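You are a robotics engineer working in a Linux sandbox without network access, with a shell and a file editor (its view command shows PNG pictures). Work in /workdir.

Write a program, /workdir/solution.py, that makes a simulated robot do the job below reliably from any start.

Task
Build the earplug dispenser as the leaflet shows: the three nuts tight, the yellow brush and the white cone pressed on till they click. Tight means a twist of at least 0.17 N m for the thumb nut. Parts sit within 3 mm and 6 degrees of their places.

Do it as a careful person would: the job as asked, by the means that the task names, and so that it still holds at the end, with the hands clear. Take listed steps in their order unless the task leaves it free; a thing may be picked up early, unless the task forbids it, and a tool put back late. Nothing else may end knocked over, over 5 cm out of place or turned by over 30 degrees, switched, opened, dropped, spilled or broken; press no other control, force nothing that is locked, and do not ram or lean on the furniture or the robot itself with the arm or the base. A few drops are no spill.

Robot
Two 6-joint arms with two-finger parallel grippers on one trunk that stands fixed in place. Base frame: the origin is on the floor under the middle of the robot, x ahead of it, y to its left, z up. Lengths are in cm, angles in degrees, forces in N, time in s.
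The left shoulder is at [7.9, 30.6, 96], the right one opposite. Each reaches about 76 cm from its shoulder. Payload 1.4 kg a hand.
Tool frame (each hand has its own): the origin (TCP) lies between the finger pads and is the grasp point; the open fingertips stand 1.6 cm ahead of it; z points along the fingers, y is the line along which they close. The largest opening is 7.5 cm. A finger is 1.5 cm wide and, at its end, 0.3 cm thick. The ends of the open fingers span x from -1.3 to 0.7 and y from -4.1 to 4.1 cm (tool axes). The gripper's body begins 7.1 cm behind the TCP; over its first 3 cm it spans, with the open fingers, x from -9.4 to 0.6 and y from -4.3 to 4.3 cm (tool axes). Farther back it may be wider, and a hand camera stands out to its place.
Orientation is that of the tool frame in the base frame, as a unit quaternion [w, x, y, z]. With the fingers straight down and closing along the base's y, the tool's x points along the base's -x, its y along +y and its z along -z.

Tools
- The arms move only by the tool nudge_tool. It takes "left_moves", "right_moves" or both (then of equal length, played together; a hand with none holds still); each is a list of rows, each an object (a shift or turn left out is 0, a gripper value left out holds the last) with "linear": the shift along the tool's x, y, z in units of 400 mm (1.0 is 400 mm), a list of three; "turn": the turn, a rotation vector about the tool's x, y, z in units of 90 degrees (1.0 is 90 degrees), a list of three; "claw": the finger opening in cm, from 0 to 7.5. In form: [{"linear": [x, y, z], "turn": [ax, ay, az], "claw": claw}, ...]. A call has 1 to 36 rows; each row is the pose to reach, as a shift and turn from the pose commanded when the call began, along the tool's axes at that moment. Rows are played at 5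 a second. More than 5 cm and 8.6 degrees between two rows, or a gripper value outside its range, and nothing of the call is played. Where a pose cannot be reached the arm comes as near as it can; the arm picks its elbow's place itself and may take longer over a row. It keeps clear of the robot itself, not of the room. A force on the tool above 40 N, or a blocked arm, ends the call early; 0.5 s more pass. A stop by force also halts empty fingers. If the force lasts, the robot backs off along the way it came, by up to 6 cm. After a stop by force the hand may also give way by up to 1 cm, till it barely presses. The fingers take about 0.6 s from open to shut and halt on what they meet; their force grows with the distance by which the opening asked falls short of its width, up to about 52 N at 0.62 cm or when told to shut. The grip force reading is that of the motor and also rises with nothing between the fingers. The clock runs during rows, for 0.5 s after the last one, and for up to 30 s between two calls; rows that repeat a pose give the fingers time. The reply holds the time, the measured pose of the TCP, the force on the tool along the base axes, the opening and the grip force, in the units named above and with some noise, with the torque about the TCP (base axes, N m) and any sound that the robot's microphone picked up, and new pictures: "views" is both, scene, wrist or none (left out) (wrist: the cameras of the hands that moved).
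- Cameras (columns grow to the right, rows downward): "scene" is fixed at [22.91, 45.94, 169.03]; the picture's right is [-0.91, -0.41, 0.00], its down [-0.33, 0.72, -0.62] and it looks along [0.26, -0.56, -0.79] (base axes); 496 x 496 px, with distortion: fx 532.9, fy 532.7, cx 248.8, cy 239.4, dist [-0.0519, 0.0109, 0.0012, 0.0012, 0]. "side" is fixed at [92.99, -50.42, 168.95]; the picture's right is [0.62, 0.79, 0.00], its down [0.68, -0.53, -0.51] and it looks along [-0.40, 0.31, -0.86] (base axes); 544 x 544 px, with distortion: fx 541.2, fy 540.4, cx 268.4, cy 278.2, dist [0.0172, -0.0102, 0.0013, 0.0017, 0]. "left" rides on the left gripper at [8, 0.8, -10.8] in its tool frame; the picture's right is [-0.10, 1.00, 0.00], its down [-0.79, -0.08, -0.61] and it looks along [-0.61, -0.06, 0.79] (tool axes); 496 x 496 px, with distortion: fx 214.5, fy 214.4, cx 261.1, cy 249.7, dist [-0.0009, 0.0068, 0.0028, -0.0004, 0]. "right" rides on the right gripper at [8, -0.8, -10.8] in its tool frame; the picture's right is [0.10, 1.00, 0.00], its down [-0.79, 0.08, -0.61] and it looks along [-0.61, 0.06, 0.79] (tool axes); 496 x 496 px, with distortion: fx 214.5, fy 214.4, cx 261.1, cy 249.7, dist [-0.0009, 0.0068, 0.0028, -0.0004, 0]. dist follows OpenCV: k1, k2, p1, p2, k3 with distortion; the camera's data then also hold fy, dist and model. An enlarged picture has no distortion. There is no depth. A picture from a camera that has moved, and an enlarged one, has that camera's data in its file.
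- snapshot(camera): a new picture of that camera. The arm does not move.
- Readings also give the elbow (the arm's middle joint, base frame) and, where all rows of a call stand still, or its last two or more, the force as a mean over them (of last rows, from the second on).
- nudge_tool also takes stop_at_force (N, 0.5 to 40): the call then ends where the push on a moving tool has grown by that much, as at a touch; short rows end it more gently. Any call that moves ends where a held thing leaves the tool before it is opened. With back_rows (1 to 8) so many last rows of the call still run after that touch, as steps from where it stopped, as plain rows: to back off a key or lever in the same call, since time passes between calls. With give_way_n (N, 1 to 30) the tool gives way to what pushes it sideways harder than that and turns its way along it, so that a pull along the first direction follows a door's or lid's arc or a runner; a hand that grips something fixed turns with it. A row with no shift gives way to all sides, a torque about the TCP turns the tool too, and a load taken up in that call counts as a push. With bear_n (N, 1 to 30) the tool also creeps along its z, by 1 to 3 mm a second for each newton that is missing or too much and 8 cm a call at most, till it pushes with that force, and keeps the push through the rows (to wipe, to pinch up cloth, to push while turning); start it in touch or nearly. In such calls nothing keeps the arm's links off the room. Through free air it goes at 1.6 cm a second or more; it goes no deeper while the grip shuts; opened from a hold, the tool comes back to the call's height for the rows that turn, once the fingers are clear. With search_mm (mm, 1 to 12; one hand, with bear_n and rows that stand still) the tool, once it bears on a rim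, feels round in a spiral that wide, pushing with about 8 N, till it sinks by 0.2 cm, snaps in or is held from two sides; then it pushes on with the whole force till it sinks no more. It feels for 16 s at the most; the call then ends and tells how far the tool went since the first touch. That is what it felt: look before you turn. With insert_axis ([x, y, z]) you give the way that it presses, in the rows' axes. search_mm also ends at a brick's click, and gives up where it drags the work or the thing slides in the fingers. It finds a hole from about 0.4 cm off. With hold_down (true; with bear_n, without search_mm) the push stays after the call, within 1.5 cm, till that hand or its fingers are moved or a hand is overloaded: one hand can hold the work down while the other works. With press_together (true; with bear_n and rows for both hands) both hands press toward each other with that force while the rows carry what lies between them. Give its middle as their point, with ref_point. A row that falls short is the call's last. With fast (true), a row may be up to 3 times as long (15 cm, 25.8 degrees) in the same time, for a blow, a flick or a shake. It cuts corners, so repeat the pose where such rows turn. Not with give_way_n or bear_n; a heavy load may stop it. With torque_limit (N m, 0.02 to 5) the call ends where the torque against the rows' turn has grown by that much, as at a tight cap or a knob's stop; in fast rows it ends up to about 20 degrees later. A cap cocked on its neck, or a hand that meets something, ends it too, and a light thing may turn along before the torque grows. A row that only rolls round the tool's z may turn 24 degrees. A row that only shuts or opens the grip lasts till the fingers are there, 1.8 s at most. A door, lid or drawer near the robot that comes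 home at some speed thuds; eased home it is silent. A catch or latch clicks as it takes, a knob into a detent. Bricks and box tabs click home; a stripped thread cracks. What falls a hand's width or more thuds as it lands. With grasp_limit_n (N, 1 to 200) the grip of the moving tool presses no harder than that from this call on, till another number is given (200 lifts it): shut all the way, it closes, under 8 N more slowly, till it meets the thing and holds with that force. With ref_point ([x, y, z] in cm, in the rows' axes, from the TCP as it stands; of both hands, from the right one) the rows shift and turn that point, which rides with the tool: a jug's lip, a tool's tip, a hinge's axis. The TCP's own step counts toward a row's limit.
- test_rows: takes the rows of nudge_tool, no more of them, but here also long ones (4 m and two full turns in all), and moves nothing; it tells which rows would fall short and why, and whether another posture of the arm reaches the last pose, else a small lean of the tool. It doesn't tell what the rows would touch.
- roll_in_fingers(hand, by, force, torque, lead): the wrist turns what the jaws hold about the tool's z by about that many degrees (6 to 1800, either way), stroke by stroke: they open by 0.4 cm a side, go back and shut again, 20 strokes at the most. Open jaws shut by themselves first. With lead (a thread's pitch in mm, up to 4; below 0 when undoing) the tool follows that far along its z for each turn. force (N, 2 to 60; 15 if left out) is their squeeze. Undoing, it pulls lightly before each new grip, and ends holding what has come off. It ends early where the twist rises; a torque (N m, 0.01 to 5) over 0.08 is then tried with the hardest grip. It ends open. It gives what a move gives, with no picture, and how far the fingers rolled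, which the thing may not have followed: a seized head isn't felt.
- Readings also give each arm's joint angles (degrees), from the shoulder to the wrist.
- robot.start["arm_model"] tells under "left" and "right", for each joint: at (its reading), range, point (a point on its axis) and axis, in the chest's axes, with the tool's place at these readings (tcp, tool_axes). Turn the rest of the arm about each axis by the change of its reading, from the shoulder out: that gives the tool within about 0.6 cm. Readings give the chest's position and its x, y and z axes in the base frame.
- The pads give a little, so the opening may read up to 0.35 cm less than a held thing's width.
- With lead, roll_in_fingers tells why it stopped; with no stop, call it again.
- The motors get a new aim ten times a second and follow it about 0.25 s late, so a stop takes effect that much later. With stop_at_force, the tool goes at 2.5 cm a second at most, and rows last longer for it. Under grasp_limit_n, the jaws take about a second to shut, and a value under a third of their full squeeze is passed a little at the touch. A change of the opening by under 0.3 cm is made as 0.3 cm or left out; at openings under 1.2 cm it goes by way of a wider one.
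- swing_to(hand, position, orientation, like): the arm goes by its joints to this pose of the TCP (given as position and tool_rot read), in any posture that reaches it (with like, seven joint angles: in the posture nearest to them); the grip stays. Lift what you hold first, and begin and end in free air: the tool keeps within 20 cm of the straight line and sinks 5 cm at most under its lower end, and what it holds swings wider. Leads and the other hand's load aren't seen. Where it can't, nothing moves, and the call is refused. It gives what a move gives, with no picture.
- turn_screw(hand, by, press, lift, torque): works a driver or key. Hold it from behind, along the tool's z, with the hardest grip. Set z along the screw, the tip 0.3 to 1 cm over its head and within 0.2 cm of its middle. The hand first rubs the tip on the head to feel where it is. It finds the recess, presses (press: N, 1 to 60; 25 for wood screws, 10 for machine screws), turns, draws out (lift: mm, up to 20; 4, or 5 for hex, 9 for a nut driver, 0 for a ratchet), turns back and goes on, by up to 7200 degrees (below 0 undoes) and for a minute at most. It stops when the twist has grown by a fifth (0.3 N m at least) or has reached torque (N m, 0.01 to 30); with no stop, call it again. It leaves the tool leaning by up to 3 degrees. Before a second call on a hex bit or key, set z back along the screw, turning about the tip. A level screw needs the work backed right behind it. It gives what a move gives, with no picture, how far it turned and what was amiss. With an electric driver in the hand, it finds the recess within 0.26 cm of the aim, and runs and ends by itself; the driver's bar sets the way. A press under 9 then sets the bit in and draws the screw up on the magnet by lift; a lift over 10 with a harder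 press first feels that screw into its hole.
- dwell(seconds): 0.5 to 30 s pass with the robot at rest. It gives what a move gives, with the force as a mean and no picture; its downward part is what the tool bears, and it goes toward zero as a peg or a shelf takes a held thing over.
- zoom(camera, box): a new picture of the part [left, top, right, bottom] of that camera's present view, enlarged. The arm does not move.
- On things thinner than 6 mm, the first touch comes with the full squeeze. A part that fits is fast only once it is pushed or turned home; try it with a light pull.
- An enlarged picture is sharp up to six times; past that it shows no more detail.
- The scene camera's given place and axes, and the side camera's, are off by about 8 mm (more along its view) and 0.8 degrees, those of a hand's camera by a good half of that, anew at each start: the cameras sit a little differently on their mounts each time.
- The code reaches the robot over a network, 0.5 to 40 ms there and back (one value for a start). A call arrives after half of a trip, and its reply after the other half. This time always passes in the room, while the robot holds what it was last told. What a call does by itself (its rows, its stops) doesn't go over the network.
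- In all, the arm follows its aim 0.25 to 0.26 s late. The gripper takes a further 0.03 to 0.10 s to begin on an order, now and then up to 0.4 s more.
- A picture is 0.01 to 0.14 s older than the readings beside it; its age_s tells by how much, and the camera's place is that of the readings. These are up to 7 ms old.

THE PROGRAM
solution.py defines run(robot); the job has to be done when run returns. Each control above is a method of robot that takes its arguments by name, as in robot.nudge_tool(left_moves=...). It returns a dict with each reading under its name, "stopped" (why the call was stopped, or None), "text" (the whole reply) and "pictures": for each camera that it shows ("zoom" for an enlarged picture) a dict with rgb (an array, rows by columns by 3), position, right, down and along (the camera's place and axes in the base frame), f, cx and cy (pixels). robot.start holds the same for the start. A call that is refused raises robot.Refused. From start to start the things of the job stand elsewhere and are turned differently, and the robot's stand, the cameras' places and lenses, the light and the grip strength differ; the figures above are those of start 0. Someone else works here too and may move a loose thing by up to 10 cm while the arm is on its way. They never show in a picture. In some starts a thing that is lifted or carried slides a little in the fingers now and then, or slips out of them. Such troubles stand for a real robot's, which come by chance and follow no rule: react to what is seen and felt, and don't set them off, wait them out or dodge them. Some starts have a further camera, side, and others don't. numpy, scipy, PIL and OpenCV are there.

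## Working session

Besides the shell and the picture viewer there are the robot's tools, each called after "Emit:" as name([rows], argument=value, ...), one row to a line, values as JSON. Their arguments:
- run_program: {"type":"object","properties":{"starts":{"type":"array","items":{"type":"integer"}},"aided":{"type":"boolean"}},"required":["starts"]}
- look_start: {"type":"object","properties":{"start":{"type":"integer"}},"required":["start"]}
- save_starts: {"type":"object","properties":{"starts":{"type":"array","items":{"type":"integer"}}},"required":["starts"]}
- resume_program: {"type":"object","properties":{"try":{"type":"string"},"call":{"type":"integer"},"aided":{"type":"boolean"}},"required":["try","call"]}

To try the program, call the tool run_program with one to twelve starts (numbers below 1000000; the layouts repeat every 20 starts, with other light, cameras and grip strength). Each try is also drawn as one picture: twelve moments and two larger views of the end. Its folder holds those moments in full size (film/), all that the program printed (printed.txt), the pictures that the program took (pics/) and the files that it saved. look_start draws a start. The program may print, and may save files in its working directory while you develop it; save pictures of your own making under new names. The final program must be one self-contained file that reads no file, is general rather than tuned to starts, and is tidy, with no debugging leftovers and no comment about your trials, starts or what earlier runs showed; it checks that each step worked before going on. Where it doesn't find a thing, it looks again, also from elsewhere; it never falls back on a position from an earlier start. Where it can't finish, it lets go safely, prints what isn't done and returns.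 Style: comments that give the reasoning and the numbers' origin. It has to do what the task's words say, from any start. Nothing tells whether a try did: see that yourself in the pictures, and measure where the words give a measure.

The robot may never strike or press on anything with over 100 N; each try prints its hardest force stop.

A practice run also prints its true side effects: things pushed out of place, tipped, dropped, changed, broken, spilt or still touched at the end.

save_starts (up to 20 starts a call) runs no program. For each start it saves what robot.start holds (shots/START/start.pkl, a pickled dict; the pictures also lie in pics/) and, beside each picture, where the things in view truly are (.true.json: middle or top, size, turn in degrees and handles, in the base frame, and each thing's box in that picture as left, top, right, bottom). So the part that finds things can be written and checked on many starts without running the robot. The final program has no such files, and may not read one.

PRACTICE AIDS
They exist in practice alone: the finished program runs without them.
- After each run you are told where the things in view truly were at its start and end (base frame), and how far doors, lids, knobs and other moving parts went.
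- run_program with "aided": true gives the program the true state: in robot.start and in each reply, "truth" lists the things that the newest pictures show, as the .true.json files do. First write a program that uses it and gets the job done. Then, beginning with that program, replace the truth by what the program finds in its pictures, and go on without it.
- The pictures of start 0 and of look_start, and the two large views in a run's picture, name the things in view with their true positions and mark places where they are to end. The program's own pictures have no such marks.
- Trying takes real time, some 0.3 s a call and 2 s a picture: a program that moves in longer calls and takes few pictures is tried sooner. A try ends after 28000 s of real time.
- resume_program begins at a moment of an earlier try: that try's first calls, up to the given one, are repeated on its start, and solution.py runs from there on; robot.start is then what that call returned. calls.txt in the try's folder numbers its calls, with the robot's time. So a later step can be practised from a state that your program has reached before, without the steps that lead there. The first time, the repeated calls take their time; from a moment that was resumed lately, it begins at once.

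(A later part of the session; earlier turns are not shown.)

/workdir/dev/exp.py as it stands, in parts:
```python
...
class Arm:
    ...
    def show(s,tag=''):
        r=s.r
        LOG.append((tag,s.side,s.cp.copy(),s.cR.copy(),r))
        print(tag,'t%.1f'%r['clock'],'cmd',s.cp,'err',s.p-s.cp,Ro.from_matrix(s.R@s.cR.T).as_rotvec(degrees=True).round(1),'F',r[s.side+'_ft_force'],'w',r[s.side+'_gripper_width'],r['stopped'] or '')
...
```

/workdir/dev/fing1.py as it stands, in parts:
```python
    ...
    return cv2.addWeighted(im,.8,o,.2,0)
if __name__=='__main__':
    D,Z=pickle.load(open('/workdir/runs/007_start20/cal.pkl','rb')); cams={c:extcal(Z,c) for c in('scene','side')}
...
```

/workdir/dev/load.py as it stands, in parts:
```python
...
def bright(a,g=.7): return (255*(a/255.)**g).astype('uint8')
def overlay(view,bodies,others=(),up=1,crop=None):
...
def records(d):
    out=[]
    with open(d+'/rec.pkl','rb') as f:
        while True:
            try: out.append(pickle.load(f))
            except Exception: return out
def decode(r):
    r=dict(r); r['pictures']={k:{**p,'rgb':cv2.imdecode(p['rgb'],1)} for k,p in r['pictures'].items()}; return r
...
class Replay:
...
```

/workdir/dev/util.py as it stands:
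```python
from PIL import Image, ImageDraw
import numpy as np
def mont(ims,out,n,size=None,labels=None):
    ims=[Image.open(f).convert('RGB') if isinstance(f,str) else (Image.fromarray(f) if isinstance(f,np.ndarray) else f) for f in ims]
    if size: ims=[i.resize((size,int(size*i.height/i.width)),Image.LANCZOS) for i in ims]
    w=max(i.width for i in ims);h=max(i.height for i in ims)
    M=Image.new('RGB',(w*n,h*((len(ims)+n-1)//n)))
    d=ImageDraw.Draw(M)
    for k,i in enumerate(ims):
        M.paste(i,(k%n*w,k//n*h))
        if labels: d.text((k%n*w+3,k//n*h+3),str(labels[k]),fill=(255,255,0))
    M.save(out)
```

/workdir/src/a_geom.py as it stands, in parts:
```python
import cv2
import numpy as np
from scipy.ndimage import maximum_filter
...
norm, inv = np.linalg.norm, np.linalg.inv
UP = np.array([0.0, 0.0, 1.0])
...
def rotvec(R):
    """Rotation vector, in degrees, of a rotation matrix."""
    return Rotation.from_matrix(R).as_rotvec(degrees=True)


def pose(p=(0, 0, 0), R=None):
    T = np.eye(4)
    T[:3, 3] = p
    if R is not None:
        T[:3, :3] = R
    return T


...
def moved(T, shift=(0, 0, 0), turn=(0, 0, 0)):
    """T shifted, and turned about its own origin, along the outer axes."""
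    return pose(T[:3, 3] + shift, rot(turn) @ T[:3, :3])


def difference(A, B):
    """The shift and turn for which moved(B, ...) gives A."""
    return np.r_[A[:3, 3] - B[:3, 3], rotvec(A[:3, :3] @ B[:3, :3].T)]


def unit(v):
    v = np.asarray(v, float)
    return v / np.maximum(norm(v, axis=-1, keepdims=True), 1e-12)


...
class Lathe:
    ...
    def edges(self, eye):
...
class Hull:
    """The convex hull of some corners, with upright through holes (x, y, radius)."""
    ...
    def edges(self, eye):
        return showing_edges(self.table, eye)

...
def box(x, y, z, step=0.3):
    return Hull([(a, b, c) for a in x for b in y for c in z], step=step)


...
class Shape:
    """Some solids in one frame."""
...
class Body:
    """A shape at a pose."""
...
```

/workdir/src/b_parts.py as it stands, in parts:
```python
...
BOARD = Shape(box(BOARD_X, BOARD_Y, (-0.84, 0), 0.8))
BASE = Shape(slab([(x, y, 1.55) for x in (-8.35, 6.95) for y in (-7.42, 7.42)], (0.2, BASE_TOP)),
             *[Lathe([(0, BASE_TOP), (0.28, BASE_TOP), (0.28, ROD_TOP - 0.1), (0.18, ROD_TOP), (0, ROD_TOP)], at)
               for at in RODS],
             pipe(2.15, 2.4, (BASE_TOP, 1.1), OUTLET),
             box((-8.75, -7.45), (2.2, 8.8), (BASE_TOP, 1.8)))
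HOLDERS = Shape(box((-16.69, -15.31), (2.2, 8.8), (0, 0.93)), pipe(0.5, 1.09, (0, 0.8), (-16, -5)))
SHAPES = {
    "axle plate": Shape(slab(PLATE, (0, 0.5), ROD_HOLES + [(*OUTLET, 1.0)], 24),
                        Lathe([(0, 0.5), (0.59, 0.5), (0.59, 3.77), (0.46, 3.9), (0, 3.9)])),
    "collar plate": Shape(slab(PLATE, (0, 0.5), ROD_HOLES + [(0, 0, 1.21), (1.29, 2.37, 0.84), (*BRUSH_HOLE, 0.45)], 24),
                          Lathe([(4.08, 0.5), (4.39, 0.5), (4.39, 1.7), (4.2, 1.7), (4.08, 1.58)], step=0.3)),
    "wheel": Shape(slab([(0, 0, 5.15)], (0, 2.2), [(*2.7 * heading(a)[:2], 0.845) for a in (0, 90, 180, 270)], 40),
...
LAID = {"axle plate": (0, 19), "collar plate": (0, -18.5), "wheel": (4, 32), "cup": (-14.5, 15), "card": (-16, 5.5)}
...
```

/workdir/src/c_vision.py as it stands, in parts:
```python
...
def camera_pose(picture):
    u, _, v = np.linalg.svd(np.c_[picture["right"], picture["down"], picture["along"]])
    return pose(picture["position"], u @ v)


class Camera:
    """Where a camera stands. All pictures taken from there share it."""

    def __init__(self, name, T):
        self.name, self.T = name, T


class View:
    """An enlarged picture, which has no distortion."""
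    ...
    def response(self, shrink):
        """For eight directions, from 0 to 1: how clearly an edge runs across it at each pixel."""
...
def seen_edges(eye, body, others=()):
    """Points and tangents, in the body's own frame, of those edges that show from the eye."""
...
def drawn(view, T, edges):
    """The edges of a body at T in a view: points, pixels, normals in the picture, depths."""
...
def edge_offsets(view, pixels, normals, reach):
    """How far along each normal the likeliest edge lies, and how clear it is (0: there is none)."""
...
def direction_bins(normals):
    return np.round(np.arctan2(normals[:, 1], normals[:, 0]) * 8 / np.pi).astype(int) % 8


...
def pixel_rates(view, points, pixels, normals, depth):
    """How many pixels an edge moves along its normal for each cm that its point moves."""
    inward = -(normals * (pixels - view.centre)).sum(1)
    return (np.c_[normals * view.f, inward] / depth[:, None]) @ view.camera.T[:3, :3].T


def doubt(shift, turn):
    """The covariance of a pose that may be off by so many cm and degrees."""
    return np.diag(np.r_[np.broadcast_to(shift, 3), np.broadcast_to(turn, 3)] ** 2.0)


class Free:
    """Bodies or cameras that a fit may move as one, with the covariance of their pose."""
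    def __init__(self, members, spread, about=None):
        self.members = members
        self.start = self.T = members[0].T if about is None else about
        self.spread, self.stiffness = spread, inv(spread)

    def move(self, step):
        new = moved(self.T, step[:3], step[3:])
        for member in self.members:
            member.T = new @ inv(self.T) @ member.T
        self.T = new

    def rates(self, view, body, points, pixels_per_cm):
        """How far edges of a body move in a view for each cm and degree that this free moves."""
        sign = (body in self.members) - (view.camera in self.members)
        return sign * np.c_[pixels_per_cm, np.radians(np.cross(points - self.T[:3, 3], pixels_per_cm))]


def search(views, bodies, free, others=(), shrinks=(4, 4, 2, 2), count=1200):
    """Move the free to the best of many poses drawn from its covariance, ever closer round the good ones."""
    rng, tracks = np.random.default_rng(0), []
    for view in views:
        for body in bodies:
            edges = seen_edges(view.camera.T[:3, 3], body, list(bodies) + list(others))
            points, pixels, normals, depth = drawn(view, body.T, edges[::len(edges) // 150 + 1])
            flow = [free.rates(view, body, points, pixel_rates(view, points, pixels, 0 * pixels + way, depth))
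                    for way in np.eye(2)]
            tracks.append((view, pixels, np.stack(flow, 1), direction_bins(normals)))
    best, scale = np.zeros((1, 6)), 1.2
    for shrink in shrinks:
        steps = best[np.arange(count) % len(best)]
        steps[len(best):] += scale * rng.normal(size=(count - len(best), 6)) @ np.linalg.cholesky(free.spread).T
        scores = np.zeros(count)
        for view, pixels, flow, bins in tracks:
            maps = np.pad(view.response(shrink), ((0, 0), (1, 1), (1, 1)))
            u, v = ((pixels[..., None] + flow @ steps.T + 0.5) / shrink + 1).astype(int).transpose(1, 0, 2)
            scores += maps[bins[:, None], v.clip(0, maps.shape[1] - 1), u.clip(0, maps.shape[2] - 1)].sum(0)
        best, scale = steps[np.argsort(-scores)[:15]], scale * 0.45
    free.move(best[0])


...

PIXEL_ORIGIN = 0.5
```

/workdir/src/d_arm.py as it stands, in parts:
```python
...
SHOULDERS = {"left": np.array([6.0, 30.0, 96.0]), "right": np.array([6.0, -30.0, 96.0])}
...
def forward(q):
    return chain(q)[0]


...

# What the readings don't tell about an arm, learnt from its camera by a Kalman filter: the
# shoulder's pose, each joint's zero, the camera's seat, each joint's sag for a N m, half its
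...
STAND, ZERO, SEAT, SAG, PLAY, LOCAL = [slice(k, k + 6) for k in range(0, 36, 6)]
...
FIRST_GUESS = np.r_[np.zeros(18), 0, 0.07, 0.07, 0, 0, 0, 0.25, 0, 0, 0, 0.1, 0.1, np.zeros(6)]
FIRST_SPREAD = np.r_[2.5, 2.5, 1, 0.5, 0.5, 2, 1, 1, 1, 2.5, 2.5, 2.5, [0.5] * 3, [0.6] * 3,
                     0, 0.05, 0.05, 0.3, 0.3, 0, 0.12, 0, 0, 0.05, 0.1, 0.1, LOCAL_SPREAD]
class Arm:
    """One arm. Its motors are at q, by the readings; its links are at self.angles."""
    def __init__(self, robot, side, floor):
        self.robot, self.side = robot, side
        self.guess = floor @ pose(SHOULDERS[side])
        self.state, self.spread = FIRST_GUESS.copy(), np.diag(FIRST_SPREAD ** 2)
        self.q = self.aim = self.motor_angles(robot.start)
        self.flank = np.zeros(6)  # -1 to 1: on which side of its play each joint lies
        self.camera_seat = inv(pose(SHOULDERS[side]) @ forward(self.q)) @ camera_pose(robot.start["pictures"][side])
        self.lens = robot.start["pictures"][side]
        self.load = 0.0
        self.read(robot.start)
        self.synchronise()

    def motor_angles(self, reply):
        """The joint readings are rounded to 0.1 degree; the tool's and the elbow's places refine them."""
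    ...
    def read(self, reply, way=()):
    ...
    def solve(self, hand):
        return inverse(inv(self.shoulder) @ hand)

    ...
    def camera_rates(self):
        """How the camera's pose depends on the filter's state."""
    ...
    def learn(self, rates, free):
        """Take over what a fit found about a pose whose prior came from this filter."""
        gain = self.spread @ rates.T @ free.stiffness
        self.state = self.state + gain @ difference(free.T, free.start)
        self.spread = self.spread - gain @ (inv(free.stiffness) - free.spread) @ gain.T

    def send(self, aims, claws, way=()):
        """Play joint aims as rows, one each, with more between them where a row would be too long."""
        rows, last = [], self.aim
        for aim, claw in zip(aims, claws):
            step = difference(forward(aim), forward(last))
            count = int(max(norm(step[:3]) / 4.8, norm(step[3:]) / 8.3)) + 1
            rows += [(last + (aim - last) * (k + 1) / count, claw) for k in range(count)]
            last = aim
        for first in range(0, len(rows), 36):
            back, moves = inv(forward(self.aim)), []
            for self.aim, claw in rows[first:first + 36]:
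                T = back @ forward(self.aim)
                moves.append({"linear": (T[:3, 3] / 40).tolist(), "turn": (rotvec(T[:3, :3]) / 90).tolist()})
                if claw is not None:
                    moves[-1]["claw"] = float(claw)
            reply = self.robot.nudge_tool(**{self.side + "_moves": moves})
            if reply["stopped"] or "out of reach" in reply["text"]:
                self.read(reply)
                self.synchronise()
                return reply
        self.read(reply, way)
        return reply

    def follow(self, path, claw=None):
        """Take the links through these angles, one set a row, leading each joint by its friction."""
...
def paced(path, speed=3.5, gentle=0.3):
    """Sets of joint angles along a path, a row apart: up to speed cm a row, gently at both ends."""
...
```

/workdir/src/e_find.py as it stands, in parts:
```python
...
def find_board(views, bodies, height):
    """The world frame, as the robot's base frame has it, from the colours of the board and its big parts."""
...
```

```bash
cd /workdir; rm -rf runs/011_*/pics; cd dev; cat > sv.py <<'E'
from load import *
def rundir(s): return glob.glob(f'/workdir/runs/01[01]_start{s}')[0]
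def fingerdata(s):
    R=records(rundir(s)); out={}
    for side in('right','left'):
        A=Arm.__new__(Arm); A.side=side; st=R[0][2]
        M=inv(pose(SHOULDERS[side])@forward(A.motor_angles(st)))@camera_pose(st['pictures'][side]); L=[]
        for n,k,r in R:
            if side+'_gripper_width' in r: w=r[side+'_gripper_width']
            if n=='zoom' and k['camera']==side and len(L)<4: L.append((w,decode(r)['pictures']['zoom']))
        out[side]=(M,L)
    return out
E
python - <<'E'
from sv import *
np.set_printoptions(precision=4)
F=[fingerdata(s) for s in range(8)]
for side in('right','left'):
    M=np.mean([f[side][0] for f in F],0); print(M,rotvec(M[:3,:3]))
print([[w for w,p in f['right'][1]] for f in F])
mont([bright(F[s][side][1][k][1]['rgb'],.5) for s,side,k in[(1,'right',0),(1,'right',3),(4,'left',0),(4,'left',3)]],'/tmp/a.png',2,700)
E
```

```text
[[  0.0978  -0.7869  -0.6093   8.0112]
 [  0.9952   0.0775   0.0596  -0.7383]
 [  0.0003  -0.6122   0.7907 -10.8716]
 [  0.       0.       0.       1.    ]] [-30.5641 -27.7362  81.0754]
[[ -0.0975  -0.787   -0.6092   7.9803]
 [  0.9952  -0.0768  -0.06     0.784 ]
 [  0.0004  -0.6122   0.7907 -10.7303]
 [  0.       0.       0.       1.    ]] [-28.4282 -31.3857  91.7567]
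[[7.0, 3.99, 0.79, 0.79], [7.0, 4.01, 0.82, 0.82], [7.0, 4.0, 0.8, 0.8], [7.0, 4.0, 0.8, 0.8], [6.98, 4.0, 0.79, 0.79], [6.99, 4.0, 0.81, 0.81], [7.0, 4.0, 0.8, 0.8], [6.99, 4.0, 0.81, 0.81]]
```

View /tmp/a.png

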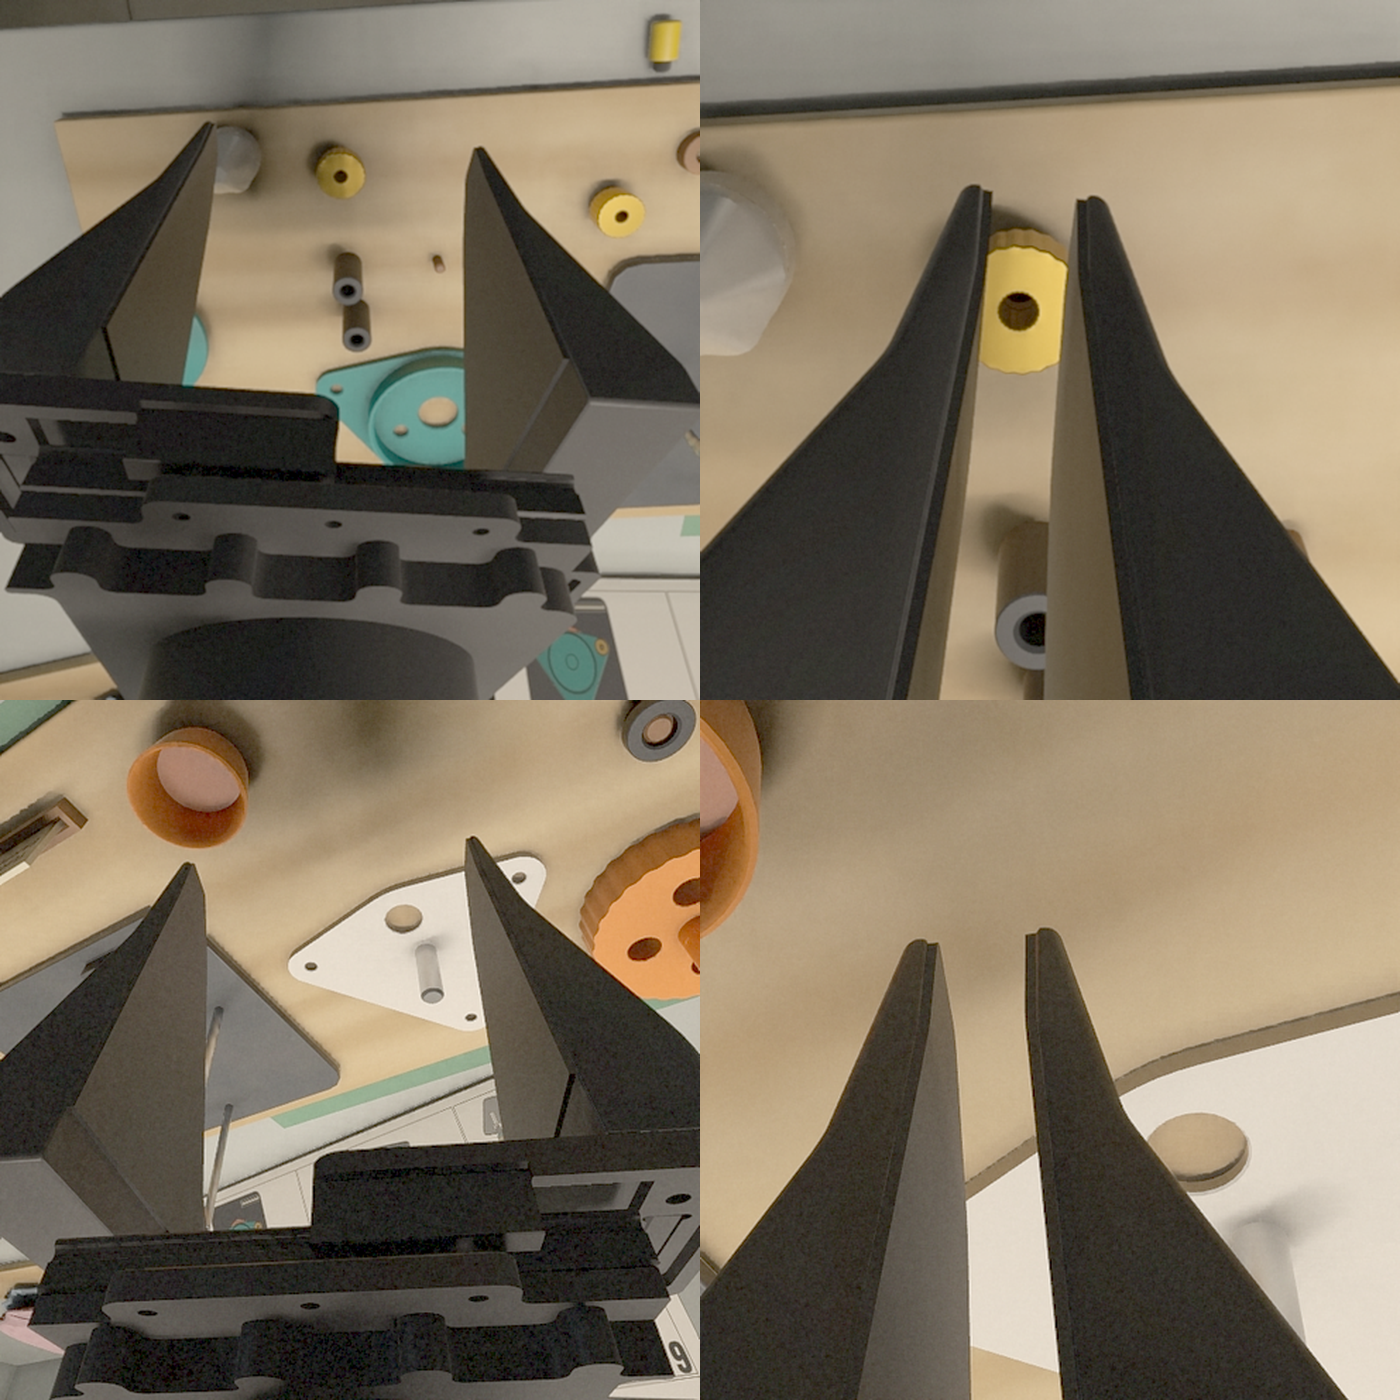

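```bash
cd /workdir/dev; cat > fing2.py <<'E'
from sv import *
from dims import fit_dims
def SEATOF(side):
    s=1 if side=='left' else -1
    al=unit((-.6093,-.06*s,.7907)); ri=unit(np.cross(UP,al))*-1
    return pose((8,.8*s,-10.8),np.c_[ri,np.cross(al,ri),al])
P=dict(z0=1.6,z1=0.,z2=-4.5,f0=.6,f1=.6,f2=.6,b0=-.5,b1=-1.9,b2=-6.2,t0=.3,t1=.8,t2=3.0,y0=0.,y1=0.,y2=0.,o1=0.,o2=0.)
def fingers(P,w):
    sec=lambda k,s:[(P['f%d'%k],s*(w/2+P['y%d'%k]),P['z%d'%k]),(P['b%d'%k],s*(w/2+P['y%d'%k]),P['z%d'%k]),(P['f%d'%k]+P.get('o%d'%k,0),s*(w/2+P['t%d'%k]),P['z%d'%k])]
    return Shape(*[Hull(sec(k,s)+sec(k+1,s),step=.15) for s in(-1,1) for k in(0,1)])
def build(P): return [Body(w,fingers(P,w),np.eye(4)) for w in(7,4,.8)]
body=[Body('body',Shape(box((-9.4,.8),(-7,7),(-10,-6.7))),np.eye(4))]
if __name__=='__main__':
    I=[]
    for s in range(20):
        for side,(M,L) in fingerdata(s).items():
            cam=Camera((s,side),SEATOF(side)); I.append((cam,[View(p,cam) for w,p in L],SEATOF(side)))
    from scipy.spatial import cKDTree
    keys=[k for k in P]
    for it,reach in enumerate((12,8,6,4,3,2,2)):
        B=build(P); D=.002; BP={k:build({**P,k:P[k]+D}) for k in keys}
        n=len(keys)+6*len(I); Js=[];O=[];W=[]
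        for ci,(cam,V,M0) in enumerate(I):
            if it==0: search([V[1]],[B[1]],Free([cam],doubt(.5,.6)),body)
            eye=cam.T[:3,3]
            for v,i in zip(V,(0,1,2,2)):
                X,px,nr,d=drawn(v,np.eye(4),seen_edges(eye,B[i],body))
                o,c=edge_offsets(v,px,nr,reach*(2 if v.f>900 else 1)); g=pixel_rates(v,X,px,nr,d); J=np.zeros((len(X),len(keys)+6))
                for j,k in enumerate(keys):
                    Y=BP[k][i].shape.edges(eye)[:,0]; dd,ix=cKDTree(Y).query(X); J[:,j]=np.where(dd<5*D,((Y[ix]-X)*g).sum(1)/D,0)
                J[:,-6:]=-np.c_[g,np.radians(np.cross(X-eye,g))]
                Js.append((ci,J,o,c*(c>.55)/np.hypot(.4,.005*v.f/d)**2/10))
        s=np.zeros(n)
        for wd in(1,.5,.35,.35):
            pr=np.r_[[1/.5**2]*len(keys),([1/.4**2]*3+[1/.4**2]*3)*len(I)]; H=np.diag(pr); b=pr*np.r_[np.zeros(len(keys)),np.concatenate([difference(M0,c.T) for c,V,M0 in I])]
            for ci,J,o,w in Js:
                ix=np.r_[:len(keys),len(keys)+6*ci:len(keys)+6*ci+6]; w=w/(1+((o-J@s[ix])/max(wd*reach,1))**2)**2
                H[np.ix_(ix,ix)]+=J.T@(J*w[:,None]); b[ix]+=J.T@(w*o)
            s=np.linalg.solve(H,b)
        for j,k in enumerate(keys): P[k]+=s[j]
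        for j,(c,V,M0) in enumerate(I): c.T=moved(c.T,*s[len(keys)+6*j:][:6].reshape(2,3))
        print(reach,np.mean(np.concatenate([abs(o[w>0])<1 for ci,J,o,w in Js])),', '.join('%s=%.3f'%kv for kv in P.items()))
    print(np.sqrt(np.diag(inv(H)))[:len(keys)])
    E=np.array([difference(c.T,M0) for c,V,M0 in I]); print(E.std(0),abs(E).max(0))
    pickle.dump((P,{c.name:c.T for c,V,M0 in I}),open('fing2.pkl','wb'))
    B=build(P); mont([overlay(I[k][1][v],[B[i]],body) for k in(2,9) for v,i in((0,0),(1,1),(3,2))],'/tmp/a.png',3)
E
time python fing2.py
```

```text
12 0.16357207978475016 z0=1.339, z1=0.056, z2=-5.437, f0=0.538, f1=0.612, f2=0.851, b0=-0.804, b1=-1.689, b2=-5.406, t0=0.311, t1=0.668, t2=2.810, y0=0.003, y1=0.021, y2=-0.001, o1=-0.387, o2=-0.275
8 0.3118632855567806 z0=1.418, z1=0.262, z2=-5.630, f0=0.441, f1=0.467, f2=0.802, b0=-0.776, b1=-1.659, b2=-5.843, t0=0.374, t1=0.562, t2=2.780, y0=0.005, y1=0.001, y2=0.094, o1=-0.348, o2=-0.359
6 0.4396002029874457 z0=1.501, z1=0.437, z2=-5.644, f0=0.458, f1=0.459, f2=0.699, b0=-0.636, b1=-1.593, b2=-6.422, t0=0.354, t1=0.550, t2=2.646, y0=0.005, y1=-0.004, y2=0.218, o1=-0.405, o2=-0.246
4 0.5521652488804131 z0=1.529, z1=0.553, z2=-5.580, f0=0.465, f1=0.468, f2=0.635, b0=-0.572, b1=-1.557, b2=-6.686, t0=0.331, t1=0.558, t2=2.474, y0=0.005, y1=-0.004, y2=0.276, o1=-0.473, o2=-0.043
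3 0.6393063583815028 z0=1.594, z1=0.712, z2=-5.454, f0=0.474, f1=0.495, f2=0.562, b0=-0.527, b1=-1.453, b2=-6.863, t0=0.339, t1=0.538, t2=2.475, y0=0.008, y1=-0.009, y2=0.316, o1=-0.557, o2=0.007
2 0.7643012240348955 z0=1.622, z1=0.787, z2=-5.357, f0=-0.059, f1=-0.048, f2=0.001, b0=-1.068, b1=-1.939, b2=-7.454, t0=0.304, t1=0.495, t2=2.494, y0=0.007, y1=-0.013, y2=0.333, o1=-0.595, o2=-0.002
2 0.8162844171923825 z0=1.607, z1=0.765, z2=-5.356, f0=0.406, f1=0.430, f2=0.458, b0=-0.593, b1=-1.429, b2=-7.009, t0=0.319, t1=0.522, t2=2.498, y0=0.010, y1=-0.016, y2=0.336, o1=-0.676, o2=-0.009
[0.06 0.06 0.06 0.06 0.06 0.06 0.07 0.06 0.06 0.   0.01 0.   0.   0.   0.   0.01 0.01]
[0.39 0.31 0.45 0.37 0.3  0.25] [1.06 0.77 1.21 1.68 0.78 0.6 ]
real	0m17.369s
user	0m17.115s
sys	0m0.540s
```

View /tmp/a.png

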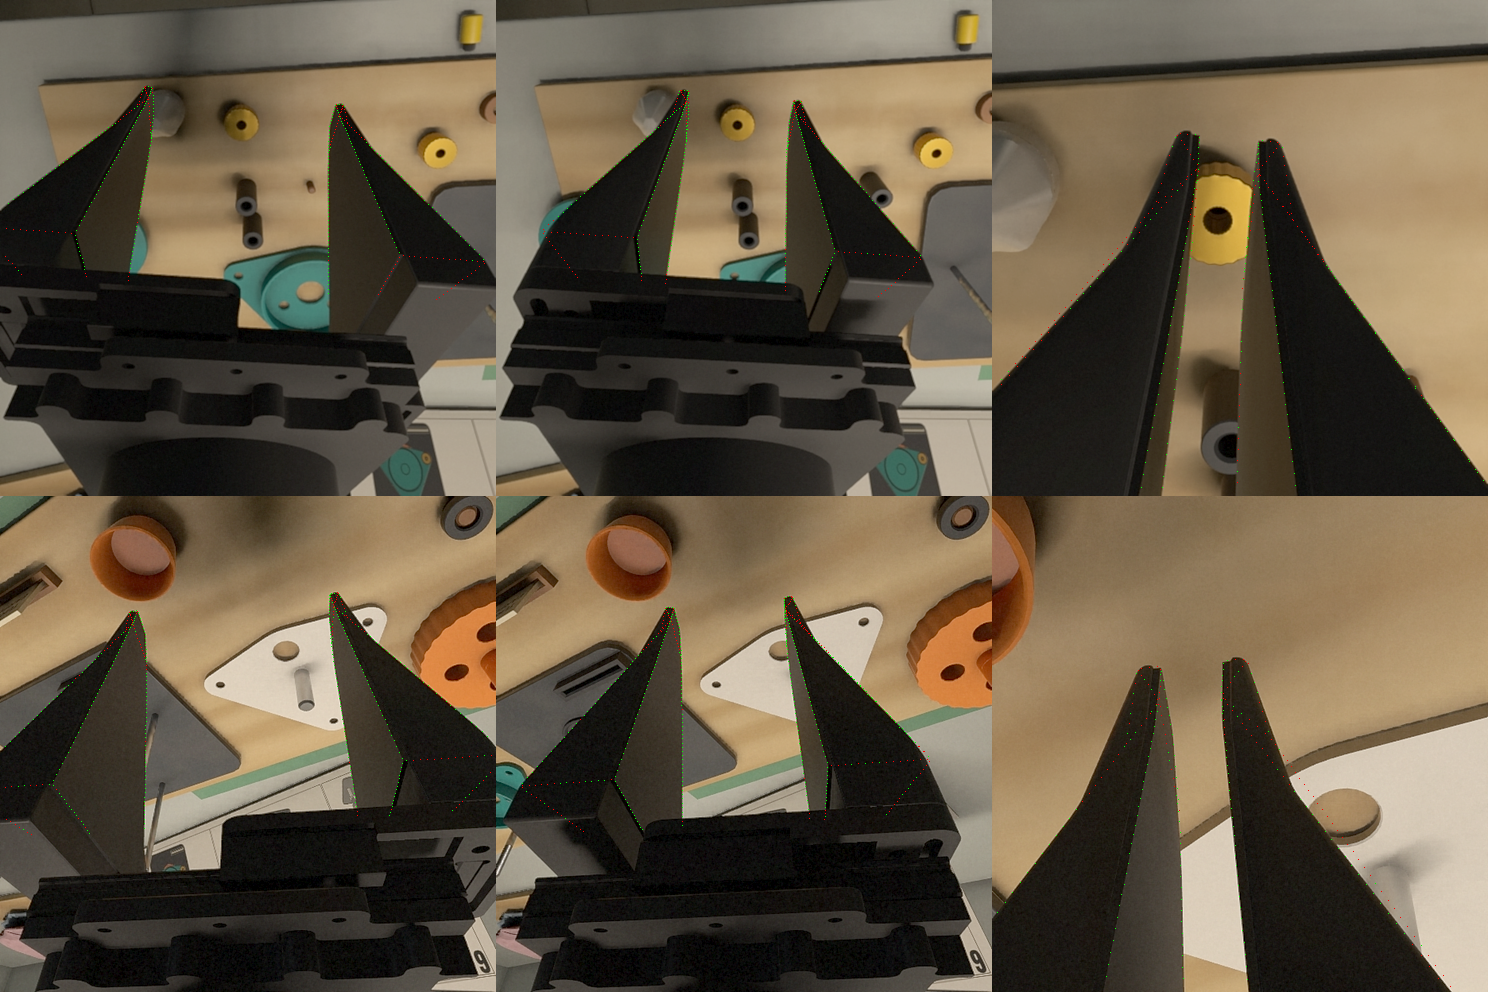

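```bash
cd /workdir/dev; python - <<'E'
s=open('fing2.py').read()
a=s.index('P=dict');b=s.index('def fingers')
s=s[:a]+"P=dict(z0=1.6,z1=-.4,z2=-5.36,f0=.5,f1=.5,f2=.5,b0=-.5,b1=-2.4,b2=-6.95,t0=.32,t1=.7,t2=2.5,y0=0.,y1=0.,y2=0.33)\n"+s[b:]
s=s.replace("keys=[k for k in P]","keys=[k for k in P if k not in('z0','f0')]").replace("(12,8,6,4,3,2,2)","(8,8,6,6,4,4,3,2,2,2)").replace("doubt(.5,.6)),body)","doubt(.5,.4)),body,(8,4,4,2,2))").replace("print(E.std(0)","print(E.mean(0),E.std(0)")
s=s.replace("[1/.5**2]*len(keys)","[1/(.5 if it>1 else .0001)**2]*len(keys)")
s+="    print(np.array([np.mean(np.concatenate([abs(o[w>0])<1 for ci,J,o,w in Js if ci==k])) for k in range(40)]))\n"
open('fing2.py','w').write(s)
E
time python fing2.py
```

```text
8 0.3275166814343321 z0=1.600, z1=-0.400, z2=-5.360, f0=0.500, f1=0.500, f2=0.500, b0=-0.500, b1=-2.400, b2=-6.950, t0=0.320, t1=0.700, t2=2.500, y0=0.000, y1=0.001, y2=0.330
8 0.41535315514214877 z0=1.600, z1=-0.400, z2=-5.360, f0=0.500, f1=0.500, f2=0.500, b0=-0.500, b1=-2.400, b2=-6.950, t0=0.320, t1=0.699, t2=2.500, y0=0.000, y1=0.002, y2=0.331
6 0.4444423901789676 z0=1.600, z1=-0.205, z2=-5.396, f0=0.500, f1=0.516, f2=0.561, b0=-0.626, b1=-2.199, b2=-6.885, t0=0.334, t1=0.469, t2=2.480, y0=-0.002, y1=0.025, y2=0.341
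6 0.6752391578716321 z0=1.600, z1=-0.031, z2=-5.364, f0=0.500, f1=0.509, f2=0.570, b0=-0.629, b1=-2.066, b2=-6.839, t0=0.356, t1=0.402, t2=2.468, y0=-0.001, y1=0.017, y2=0.343
4 0.7216122146799223 z0=1.600, z1=0.130, z2=-5.344, f0=0.500, f1=0.520, f2=0.537, b0=-0.609, b1=-1.934, b2=-6.865, t0=0.387, t1=0.281, t2=2.490, y0=0.001, y1=0.010, y2=0.343
4 0.7838270458273225 z0=1.600, z1=0.295, z2=-5.328, f0=0.500, f1=0.523, f2=0.534, b0=-0.580, b1=-1.782, b2=-6.862, t0=0.416, t1=0.191, t2=2.494, y0=0.004, y1=0.002, y2=0.342
3 0.8444544153152576 z0=1.600, z1=0.409, z2=-5.323, f0=0.500, f1=0.525, f2=0.532, b0=-0.555, b1=-1.678, b2=-6.863, t0=0.410, t1=0.131, t2=2.497, y0=0.006, y1=-0.002, y2=0.342
2 0.8868186500649438 z0=1.600, z1=0.458, z2=-5.322, f0=0.500, f1=0.527, f2=0.535, b0=-0.541, b1=-1.625, b2=-6.863, t0=0.399, t1=0.107, t2=2.497, y0=0.006, y1=-0.005, y2=0.342
2 0.8861694035527317 z0=1.600, z1=0.504, z2=-5.322, f0=0.500, f1=0.528, f2=0.535, b0=-0.536, b1=-1.580, b2=-6.869, t0=0.399, t1=0.087, t2=2.496, y0=0.007, y1=-0.007, y2=0.341
2 0.8857644600542391 z0=1.600, z1=0.544, z2=-5.325, f0=0.500, f1=0.528, f2=0.536, b0=-0.529, b1=-1.540, b2=-6.874, t0=0.402, t1=0.071, t2=2.496, y0=0.008, y1=-0.008, y2=0.341
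[0.01 0.01 0.01 0.01 0.02 0.01 0.02 0.01 0.   0.   0.   0.   0.  ]
[0.06 0.05 0.04 0.04 0.   0.07] [0.36 0.3  0.4  0.29 0.27 0.3 ] [1.15 0.76 0.86 0.92 0.75 1.14]
[0.89 0.89 0.89 0.9  0.91 0.91 0.91 0.9  0.92 0.93 0.88 0.89 0.83 0.89 0.92 0.91 0.92 0.87 0.82 0.87 0.88 0.88 0.91 0.91 0.86 0.92 0.58 0.89 0.89 0.9  0.91 0.89 0.9  0.91 0.9  0.93 0.87 0.6  0.92
 0.88]
real	0m19.961s
user	0m19.674s
sys	0m0.540s
```

```bash
cd /workdir/dev; python - <<'E'
s=open('fing2.py').read()
a=s.index('P=dict');b=s.index('def build')
s=s[:a]+'''P=dict(z0=1.6,zi=.5,z1=-.85,z2=-5.325,f0=.5,f2=.53,b0=-.53,b2=-6.87,t0=.32,t1=.65,t2=2.496,y0=0.,y2=0.341,o0=0.)
def fingers(P,w):
    globals().update(P)
    inner=lambda z:[(np.interp(z,(z2,z0),x),np.interp(z,(z2,zi),(y2,y0)),z) for x in((f2,f0),(b2,b0))]
    A=inner(z0)+inner(zi)+inner(z1)+[(f0+o0,t0,z0),(f2,t1,z1)]; B=inner(z1)+inner(z2)+[(f2,t1,z1),(f2,t2,z2)]
    return Shape(*[Hull((np.array(X)+(0,w/2,0))*(1,s,1),step=.15) for s in(-1,1) for X in(A,B)])
'''+s[b:]
s=s.replace("(8,8,6,6,4,4,3,2,2,2)","(8,8,6,4,4,3,2,2,2)")
open('fing2.py','w').write(s)
E
time python fing2.py | tail -6
```

```text
2 0.8769482052896725 z0=1.600, zi=0.178, z1=-0.798, z2=-5.288, f0=0.500, f2=0.438, b0=-0.615, b2=-6.933, t0=0.309, t1=0.660, t2=2.499, y0=0.003, y2=0.347, o0=-0.062
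2 0.8829350997555397 z0=1.600, zi=0.175, z1=-0.865, z2=-5.292, f0=0.500, f2=0.436, b0=-0.614, b2=-6.935, t0=0.305, t1=0.687, t2=2.499, y0=0.003, y2=0.347, o0=-0.064
[0.01 0.01 0.01 0.01 0.01 0.02 0.   0.   0.   0.   0.   0.01]
[-0.02  0.04 -0.01  0.02  0.17  0.05] [0.39 0.3  0.39 0.26 0.28 0.26] [1.08 0.77 0.85 0.64 0.84 0.58]
[0.88 0.89 0.89 0.88 0.89 0.86 0.92 0.91 0.88 0.91 0.89 0.89 0.84 0.92 0.89 0.87 0.9  0.87 0.84 0.88 0.89 0.88 0.9  0.89 0.88 0.89 0.89 0.88 0.89 0.88 0.88 0.88 0.91 0.88 0.88 0.87 0.85 0.87 0.87
 0.88]
real	0m19.823s
user	0m19.412s
sys	0m0.618s
```

```bash
cd /workdir; python - <<'E'
s=open('src/c_vision.py').read()
s=s.replace('''    """Where a camera stands. All pictures taken from there share it."""

    def __init__(self, name, T):
        self.name, self.T = name, T
''','''    """Where a camera stood, and what of the robot was in its way. All pictures from there share it."""

    def __init__(self, T, blockers=()):
        self.T, self.blockers = T, list(blockers)
''')
a=s.index('def search('); b=s.index('PIXEL_ORIGIN = ')
s=s[:a]+'''def outlines(pairs, others):
    """For each camera and body among pairs of a view and a body: the edges that show."""
    return {(camera, body): seen_edges(camera.T[:3, 3], body, others + camera.blockers)
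            for camera, body in {(view.camera, body) for view, body in pairs}}


def search(pairs, free, others, seed, shrinks=(8, 4, 4, 2, 2), count=1200):
    """Move the free to the best of many poses drawn from its covariance, ever closer round the good ones."""
    rng, edges, tracks = np.random.default_rng(seed), outlines(pairs, others), []
    for view, body in pairs:
        rows = edges[view.camera, body]
        points, pixels, normals, depth = drawn(view, body.T, rows[::len(rows) // 150 + 1])
        flow = [free.rates(view, body, points, pixel_rates(view, points, pixels, 0 * pixels + way, depth))
                for way in np.eye(2)]
        tracks.append((view, pixels, np.stack(flow, 1), direction_bins(normals)))
    best, scale = np.zeros((1, 6)), 1.3
    for shrink in shrinks:
        steps = best[np.arange(count) % len(best)]
        steps[len(best):] += scale * rng.normal(size=(count - len(best), 6)) @ np.linalg.cholesky(free.prior).T
        scores = np.zeros(count)
        for view, pixels, flow, bins in tracks:
            maps = np.pad(view.response(shrink), ((0, 0), (1, 1), (1, 1)))
            u, v = ((pixels[..., None] + flow @ steps.T + 0.5) / shrink + 1).astype(int).transpose(1, 0, 2)
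            scores += maps[bins[:, None], v.clip(0, maps.shape[1] - 1), u.clip(0, maps.shape[2] - 1)].sum(0)
        best, scale = steps[np.argsort(-scores)[:15]], scale * 0.5
    free.move(best[0])


def fit(pairs, free, others, reaches=(8, 5, 3, 2, 2)):
    """Move the free till the bodies' edges lie on the views' edges (robust Gauss-Newton).

    Gives the share of the edge points that found an edge, and their number."""
    found = count = 0
    for turn, reach in enumerate(reaches):
        if turn in (0, len(reaches) - 2):
            edges = outlines(pairs, others)
        rows = [np.zeros((0, 9))]
        for view, body in pairs:
            points, pixels, normals, depth = drawn(view, body.T, edges[view.camera, body])
            if len(points):
                # An edge is known to about 0.4 px, a shape to about 0.1 mm.
                rows.append(np.c_[free.rates(view, body, points, pixel_rates(view, points, pixels, normals, depth)),
                                  np.transpose(edge_offsets(view, pixels, normals, reach)),
                                  np.hypot(0.4, 0.01 * view.f / depth)])
        J, (offset, clear, noise) = np.concatenate(rows)[:, :6], np.concatenate(rows)[:, 6:].T
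        pull, step = free.stiffness @ difference(free.start, free.T), np.zeros(6)
        for width in (1.0, 0.5, 0.35, 0.35):
            # Neighbouring points err alike, so only one in four counts.
            w = clear / noise ** 2 / 4 / (1 + ((offset - J @ step) / max(width * reach, 1.0)) ** 2) ** 2
            free.spread = inv(J.T @ (J * w[:, None]) + free.stiffness)
            step = free.spread @ (J.T @ (w * offset) + pull)
        free.move(step)
        found, count = ((clear > 0) & (np.abs(offset - J @ step) < 2.5 * noise)).sum(), len(offset)
    return found / max(count, 1), count


def locate(pairs, free, others, enough, tries=4):
    """Search and fit, anew till that share of the edge points has found an edge. Gives the best share."""
    results = []
    for seed in range(tries):
        free.move(difference(free.start, free.T))
        search(pairs, free, others, seed)
        results.append((fit(pairs, free, others)[0], free.T, free.spread))
        if results[-1][0] >= enough:
            break
    share, T, free.spread = max(results, key=lambda result: result[0])
    free.move(difference(T, free.T))
    return share


'''+s[b:]
s=s.replace('self.spread, self.stiffness = spread, inv(spread)','self.prior, self.spread, self.stiffness = spread, spread, inv(spread)')
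open('src/c_vision.py','w').write(s)
s=open('src/a_geom.py').read().replace('import cv2\n','from itertools import product\n\nimport cv2\n',1); open('src/a_geom.py','w').write(s)
s=open('src/d_arm.py').read()
s=s.replace('''        self.camera_seat = inv(pose(SHOULDERS[side]) @ forward(self.q)) @ camera_pose(robot.start["pictures"][side])
''','''        self.camera_seat = camera_seat(side)
''').replace('''# What the readings don't tell''','''def camera_seat(side):
    """A hand camera's nominal pose in the tool frame."""
    y = 0.8 if side == "left" else -0.8
    along = unit((-0.6093, -0.075 * y, 0.7907))
    right = unit(np.cross(along, UP))
    return pose((8, y, -10.8), np.c_[right, np.cross(along, right), along])


# One finger, as fitted to the hand cameras' pictures: its cross-sections from the tip to the root.
FINGER = [[(0.5, 0, 1.6), (-0.61, 0, 1.6), (0.44, 0.305, 1.6), (0.487, 0, 0.175), (-1.92, 0, 0.175)],
          [(0.477, 0.068, -0.865), (-2.875, 0.068, -0.865), (0.436, 0.687, -0.865)],
          [(0.436, 0.347, -5.29), (-6.935, 0.347, -5.29), (0.436, 2.5, -5.29)]]
PALM = Shape(box((-9.4, 0.8), (-7, 7), (-10, -6.7), 5), box((-9, 0), (-4.5, 4.5), (-24, -10), 5))


def fingers(opening):
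    return Shape(*[Hull((np.array(a + b) + (0, opening / 2, 0)) * (1, side, 1), step=0.15)
                   for side in (-1, 1) for a, b in zip(FINGER, FINGER[1:])])


# What the readings don't tell''').replace("[0.5] * 3, [0.6] * 3","[0.4] * 3, [0.3] * 3")
s=s.replace('''    def send(self''','''    def camera(self):
        hand = self.hand
        return Camera(hand @ self.seat, [Body("fingers", fingers(self.opening), hand), Body("palm", PALM, hand)])

    def picture(self, camera, left, top, size):
        box = [float(left), float(top), float(left + size), float(top + size)]
        return View(self.robot.zoom(camera=self.side, box=box)["pictures"]["zoom"], camera)

    def send(self''')
open('src/d_arm.py','w').write(s)
E
cat > dev/sv2.py <<'E'
from sv import *
exec(open('/workdir/dev/m_survey.py').read().split('def main')[0])
def landmarks(): return [Body('board',BOARD,np.eye(4)),Body('base',BASE,np.eye(4)),Body('holders',HOLDERS,np.eye(4))]+[Body(n,SHAPES[n],pose((*p,0))) for n,p in LAID.items()]
def survey(s):
    robot=Replay(rundir(s)); B=landmarks(); out=[]; log=''
    p=robot.zoom()['pictures']['zoom']; sc,W=find_board([View(p,Camera(camera_pose(p)))],B,75.1)
    arms={s:Arm(robot,s,inv(W)) for s in('left','right')}
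    def park(A): A.follow(paced([A.angles,[30 if A.side=='left' else -30,-15,15,75,0,0]]))
    park(arms['left'])
    for side,n in(('right',3),('left',2)):
        A=arms[side]
        def go(): A.read(robot.nudge_tool())
        go(); V=[]
        for w in(7,4,0.8):
            go(); V.append(A.picture(Camera(A.seat,[Body('f',fingers(A.opening),np.eye(4)),Body('p',PALM,np.eye(4))]),0,0,0))
        robot.zoom()
        F=Free([v.camera for v in V],A.spread[SEAT,SEAT]); sh=locate([(v,v.camera.blockers[0]) for v in V],F,[],.6); A.learn(np.eye(36)[SEAT],F)
        log+=f' | F{sh:.2f} {abs(difference(A.seat,FT[s,side])).reshape(2,3).max(1)}'
        for k in range(n):
            go(); cam=A.camera(); V=[A.picture(cam,0,0,0) for i in range(7)]; H=A.camera_rates()
            F=Free([cam]+cam.blockers,H@A.spread@H.T+doubt(.01,.02))
            sh=locate(list(product(V[:1],B)),F,B,.7); sh2,c=fit(list(product(V[1:],B)),F,B,(5,3,2,2)); A.learn(H,F); d=difference(F.T,F.start)
            log+=f' {sh:.2f}/{sh2:.2f}/{np.sqrt(d@F.stiffness@d):.1f}'
            out.append((side,cam.T,A.hand,A.opening,list(range(robot.n-6,robot.n+1))))
    print(s,log); return out,{k:(A.state,A.spread,A.guess) for k,A in arms.items()}
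FT=pickle.load(open('/workdir/dev/fing2.pkl','rb'))[1]
if __name__=='__main__':
    from multiprocessing import Pool
    with Pool(2) as p: pickle.dump(p.map(survey,range(20)),open('sv2.pkl','wb'))
E
cd dev; export OMP_NUM_THREADS=1 OPENBLAS_NUM_THREADS=1; time python sv2.py
```

```text
Still running in the background as job /tmp/bash_jobs.1000/d885ec7f383c (pid 2680).< truncated: earlier output is in /tmp/bash_jobs.1000/d885ec7f383c/stderr >
8, in mapstar
    return list(map(*args))
  File "/workdir/dev/sv2.py", line 15, in survey
    go(); V.append(A.picture(Camera(A.seat,[Body('f',fingers(A.opening),np.eye(4)),Body('p',PALM,np.eye(4))]),0,0,0))
                   ~~~~~~~~~^^^^^^^^^^^^^^^^^^^^^^^^^^^^^^^^^^^^^^^^^^^^^^^^^^^^^^^^^^^^^^^^^^^^^^^^^^^^^^^^^^^^^^^^
  File "/workdir/src/d_arm.py", line 188, in picture
    return View(self.robot.zoom(camera=self.side, box=box)["pictures"]["zoom"], camera)
                ~~~~~~~~~~~~~~~^^^^^^^^^^^^^^^^^^^^^^^^^^^
  File "/workdir/dev/load.py", line 34, in call
    if s.R[s.n][0]!=name: raise EndOfRecord(f'call {s.n}: {name} but recorded {s.R[s.n][0]}')
                          ^^^^^^^^^^^^^^^^^^^^^^^^^^^^^^^^^^^^^^^^^^^^^^^^^^^^^^^^^^^^^^^^^^^
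load.EndOfRecord: call 39: zoom but recorded nudge_tool
Process ForkPoolWorker-5:
Traceback (most recent call last):
  File "/workdir/dev/sv2.py", line 15, in survey
    go(); V.append(A.picture(Camera(A.seat,[Body('f',fingers(A.opening),np.eye(4)),Body('p',PALM,np.eye(4))]),0,0,0))
                   ~~~~~~~~~^^^^^^^^^^^^^^^^^^^^^^^^^^^^^^^^^^^^^^^^^^^^^^^^^^^^^^^^^^^^^^^^^^^^^^^^^^^^^^^^^^^^^^^^
  File "/workdir/src/d_arm.py", line 188, in picture
    return View(self.robot.zoom(camera=self.side, box=box)["pictures"]["zoom"], camera)
                ~~~~~~~~~~~~~~~^^^^^^^^^^^^^^^^^^^^^^^^^^^
  File "/workdir/dev/load.py", line 34, in call
    if s.R[s.n][0]!=name: raise EndOfRecord(f'call {s.n}: {name} but recorded {s.R[s.n][0]}')
                          ^^^^^^^^^^^^^^^^^^^^^^^^^^^^^^^^^^^^^^^^^^^^^^^^^^^^^^^^^^^^^^^^^^^
load.EndOfRecord: call 39: zoom but recorded nudge_tool
Process ForkPoolWorker-7:
Traceback (most recent call last):
  File "/workdir/dev/sv2.py", line 15, in survey
    go(); V.append(A.picture(Camera(A.seat,[Body('f',fingers(A.opening),np.eye(4)),Body('p',PALM,np.eye(4))]),0,0,0))
                   ~~~~~~~~~^^^^^^^^^^^^^^^^^^^^^^^^^^^^^^^^^^^^^^^^^^^^^^^^^^^^^^^^^^^^^^^^^^^^^^^^^^^^^^^^^^^^^^^^
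  File "/workdir/src/d_arm.py", line 188, in picture
    return View(self.robot.zoom(camera=self.side, box=box)["pictures"]["zoom"], camera)
                ~~~~~~~~~~~~~~~^^^^^^^^^^^^^^^^^^^^^^^^^^^
  File "/workdir/dev/load.py", line 34, in call
    if s.R[s.n][0]!=name: raise EndOfRecord(f'call {s.n}: {name} but recorded {s.R[s.n][0]}')
                          ^^^^^^^^^^^^^^^^^^^^^^^^^^^^^^^^^^^^^^^^^^^^^^^^^^^^^^^^^^^^^^^^^^^
load.EndOfRecord: call 39: zoom but recorded nudge_tool
```

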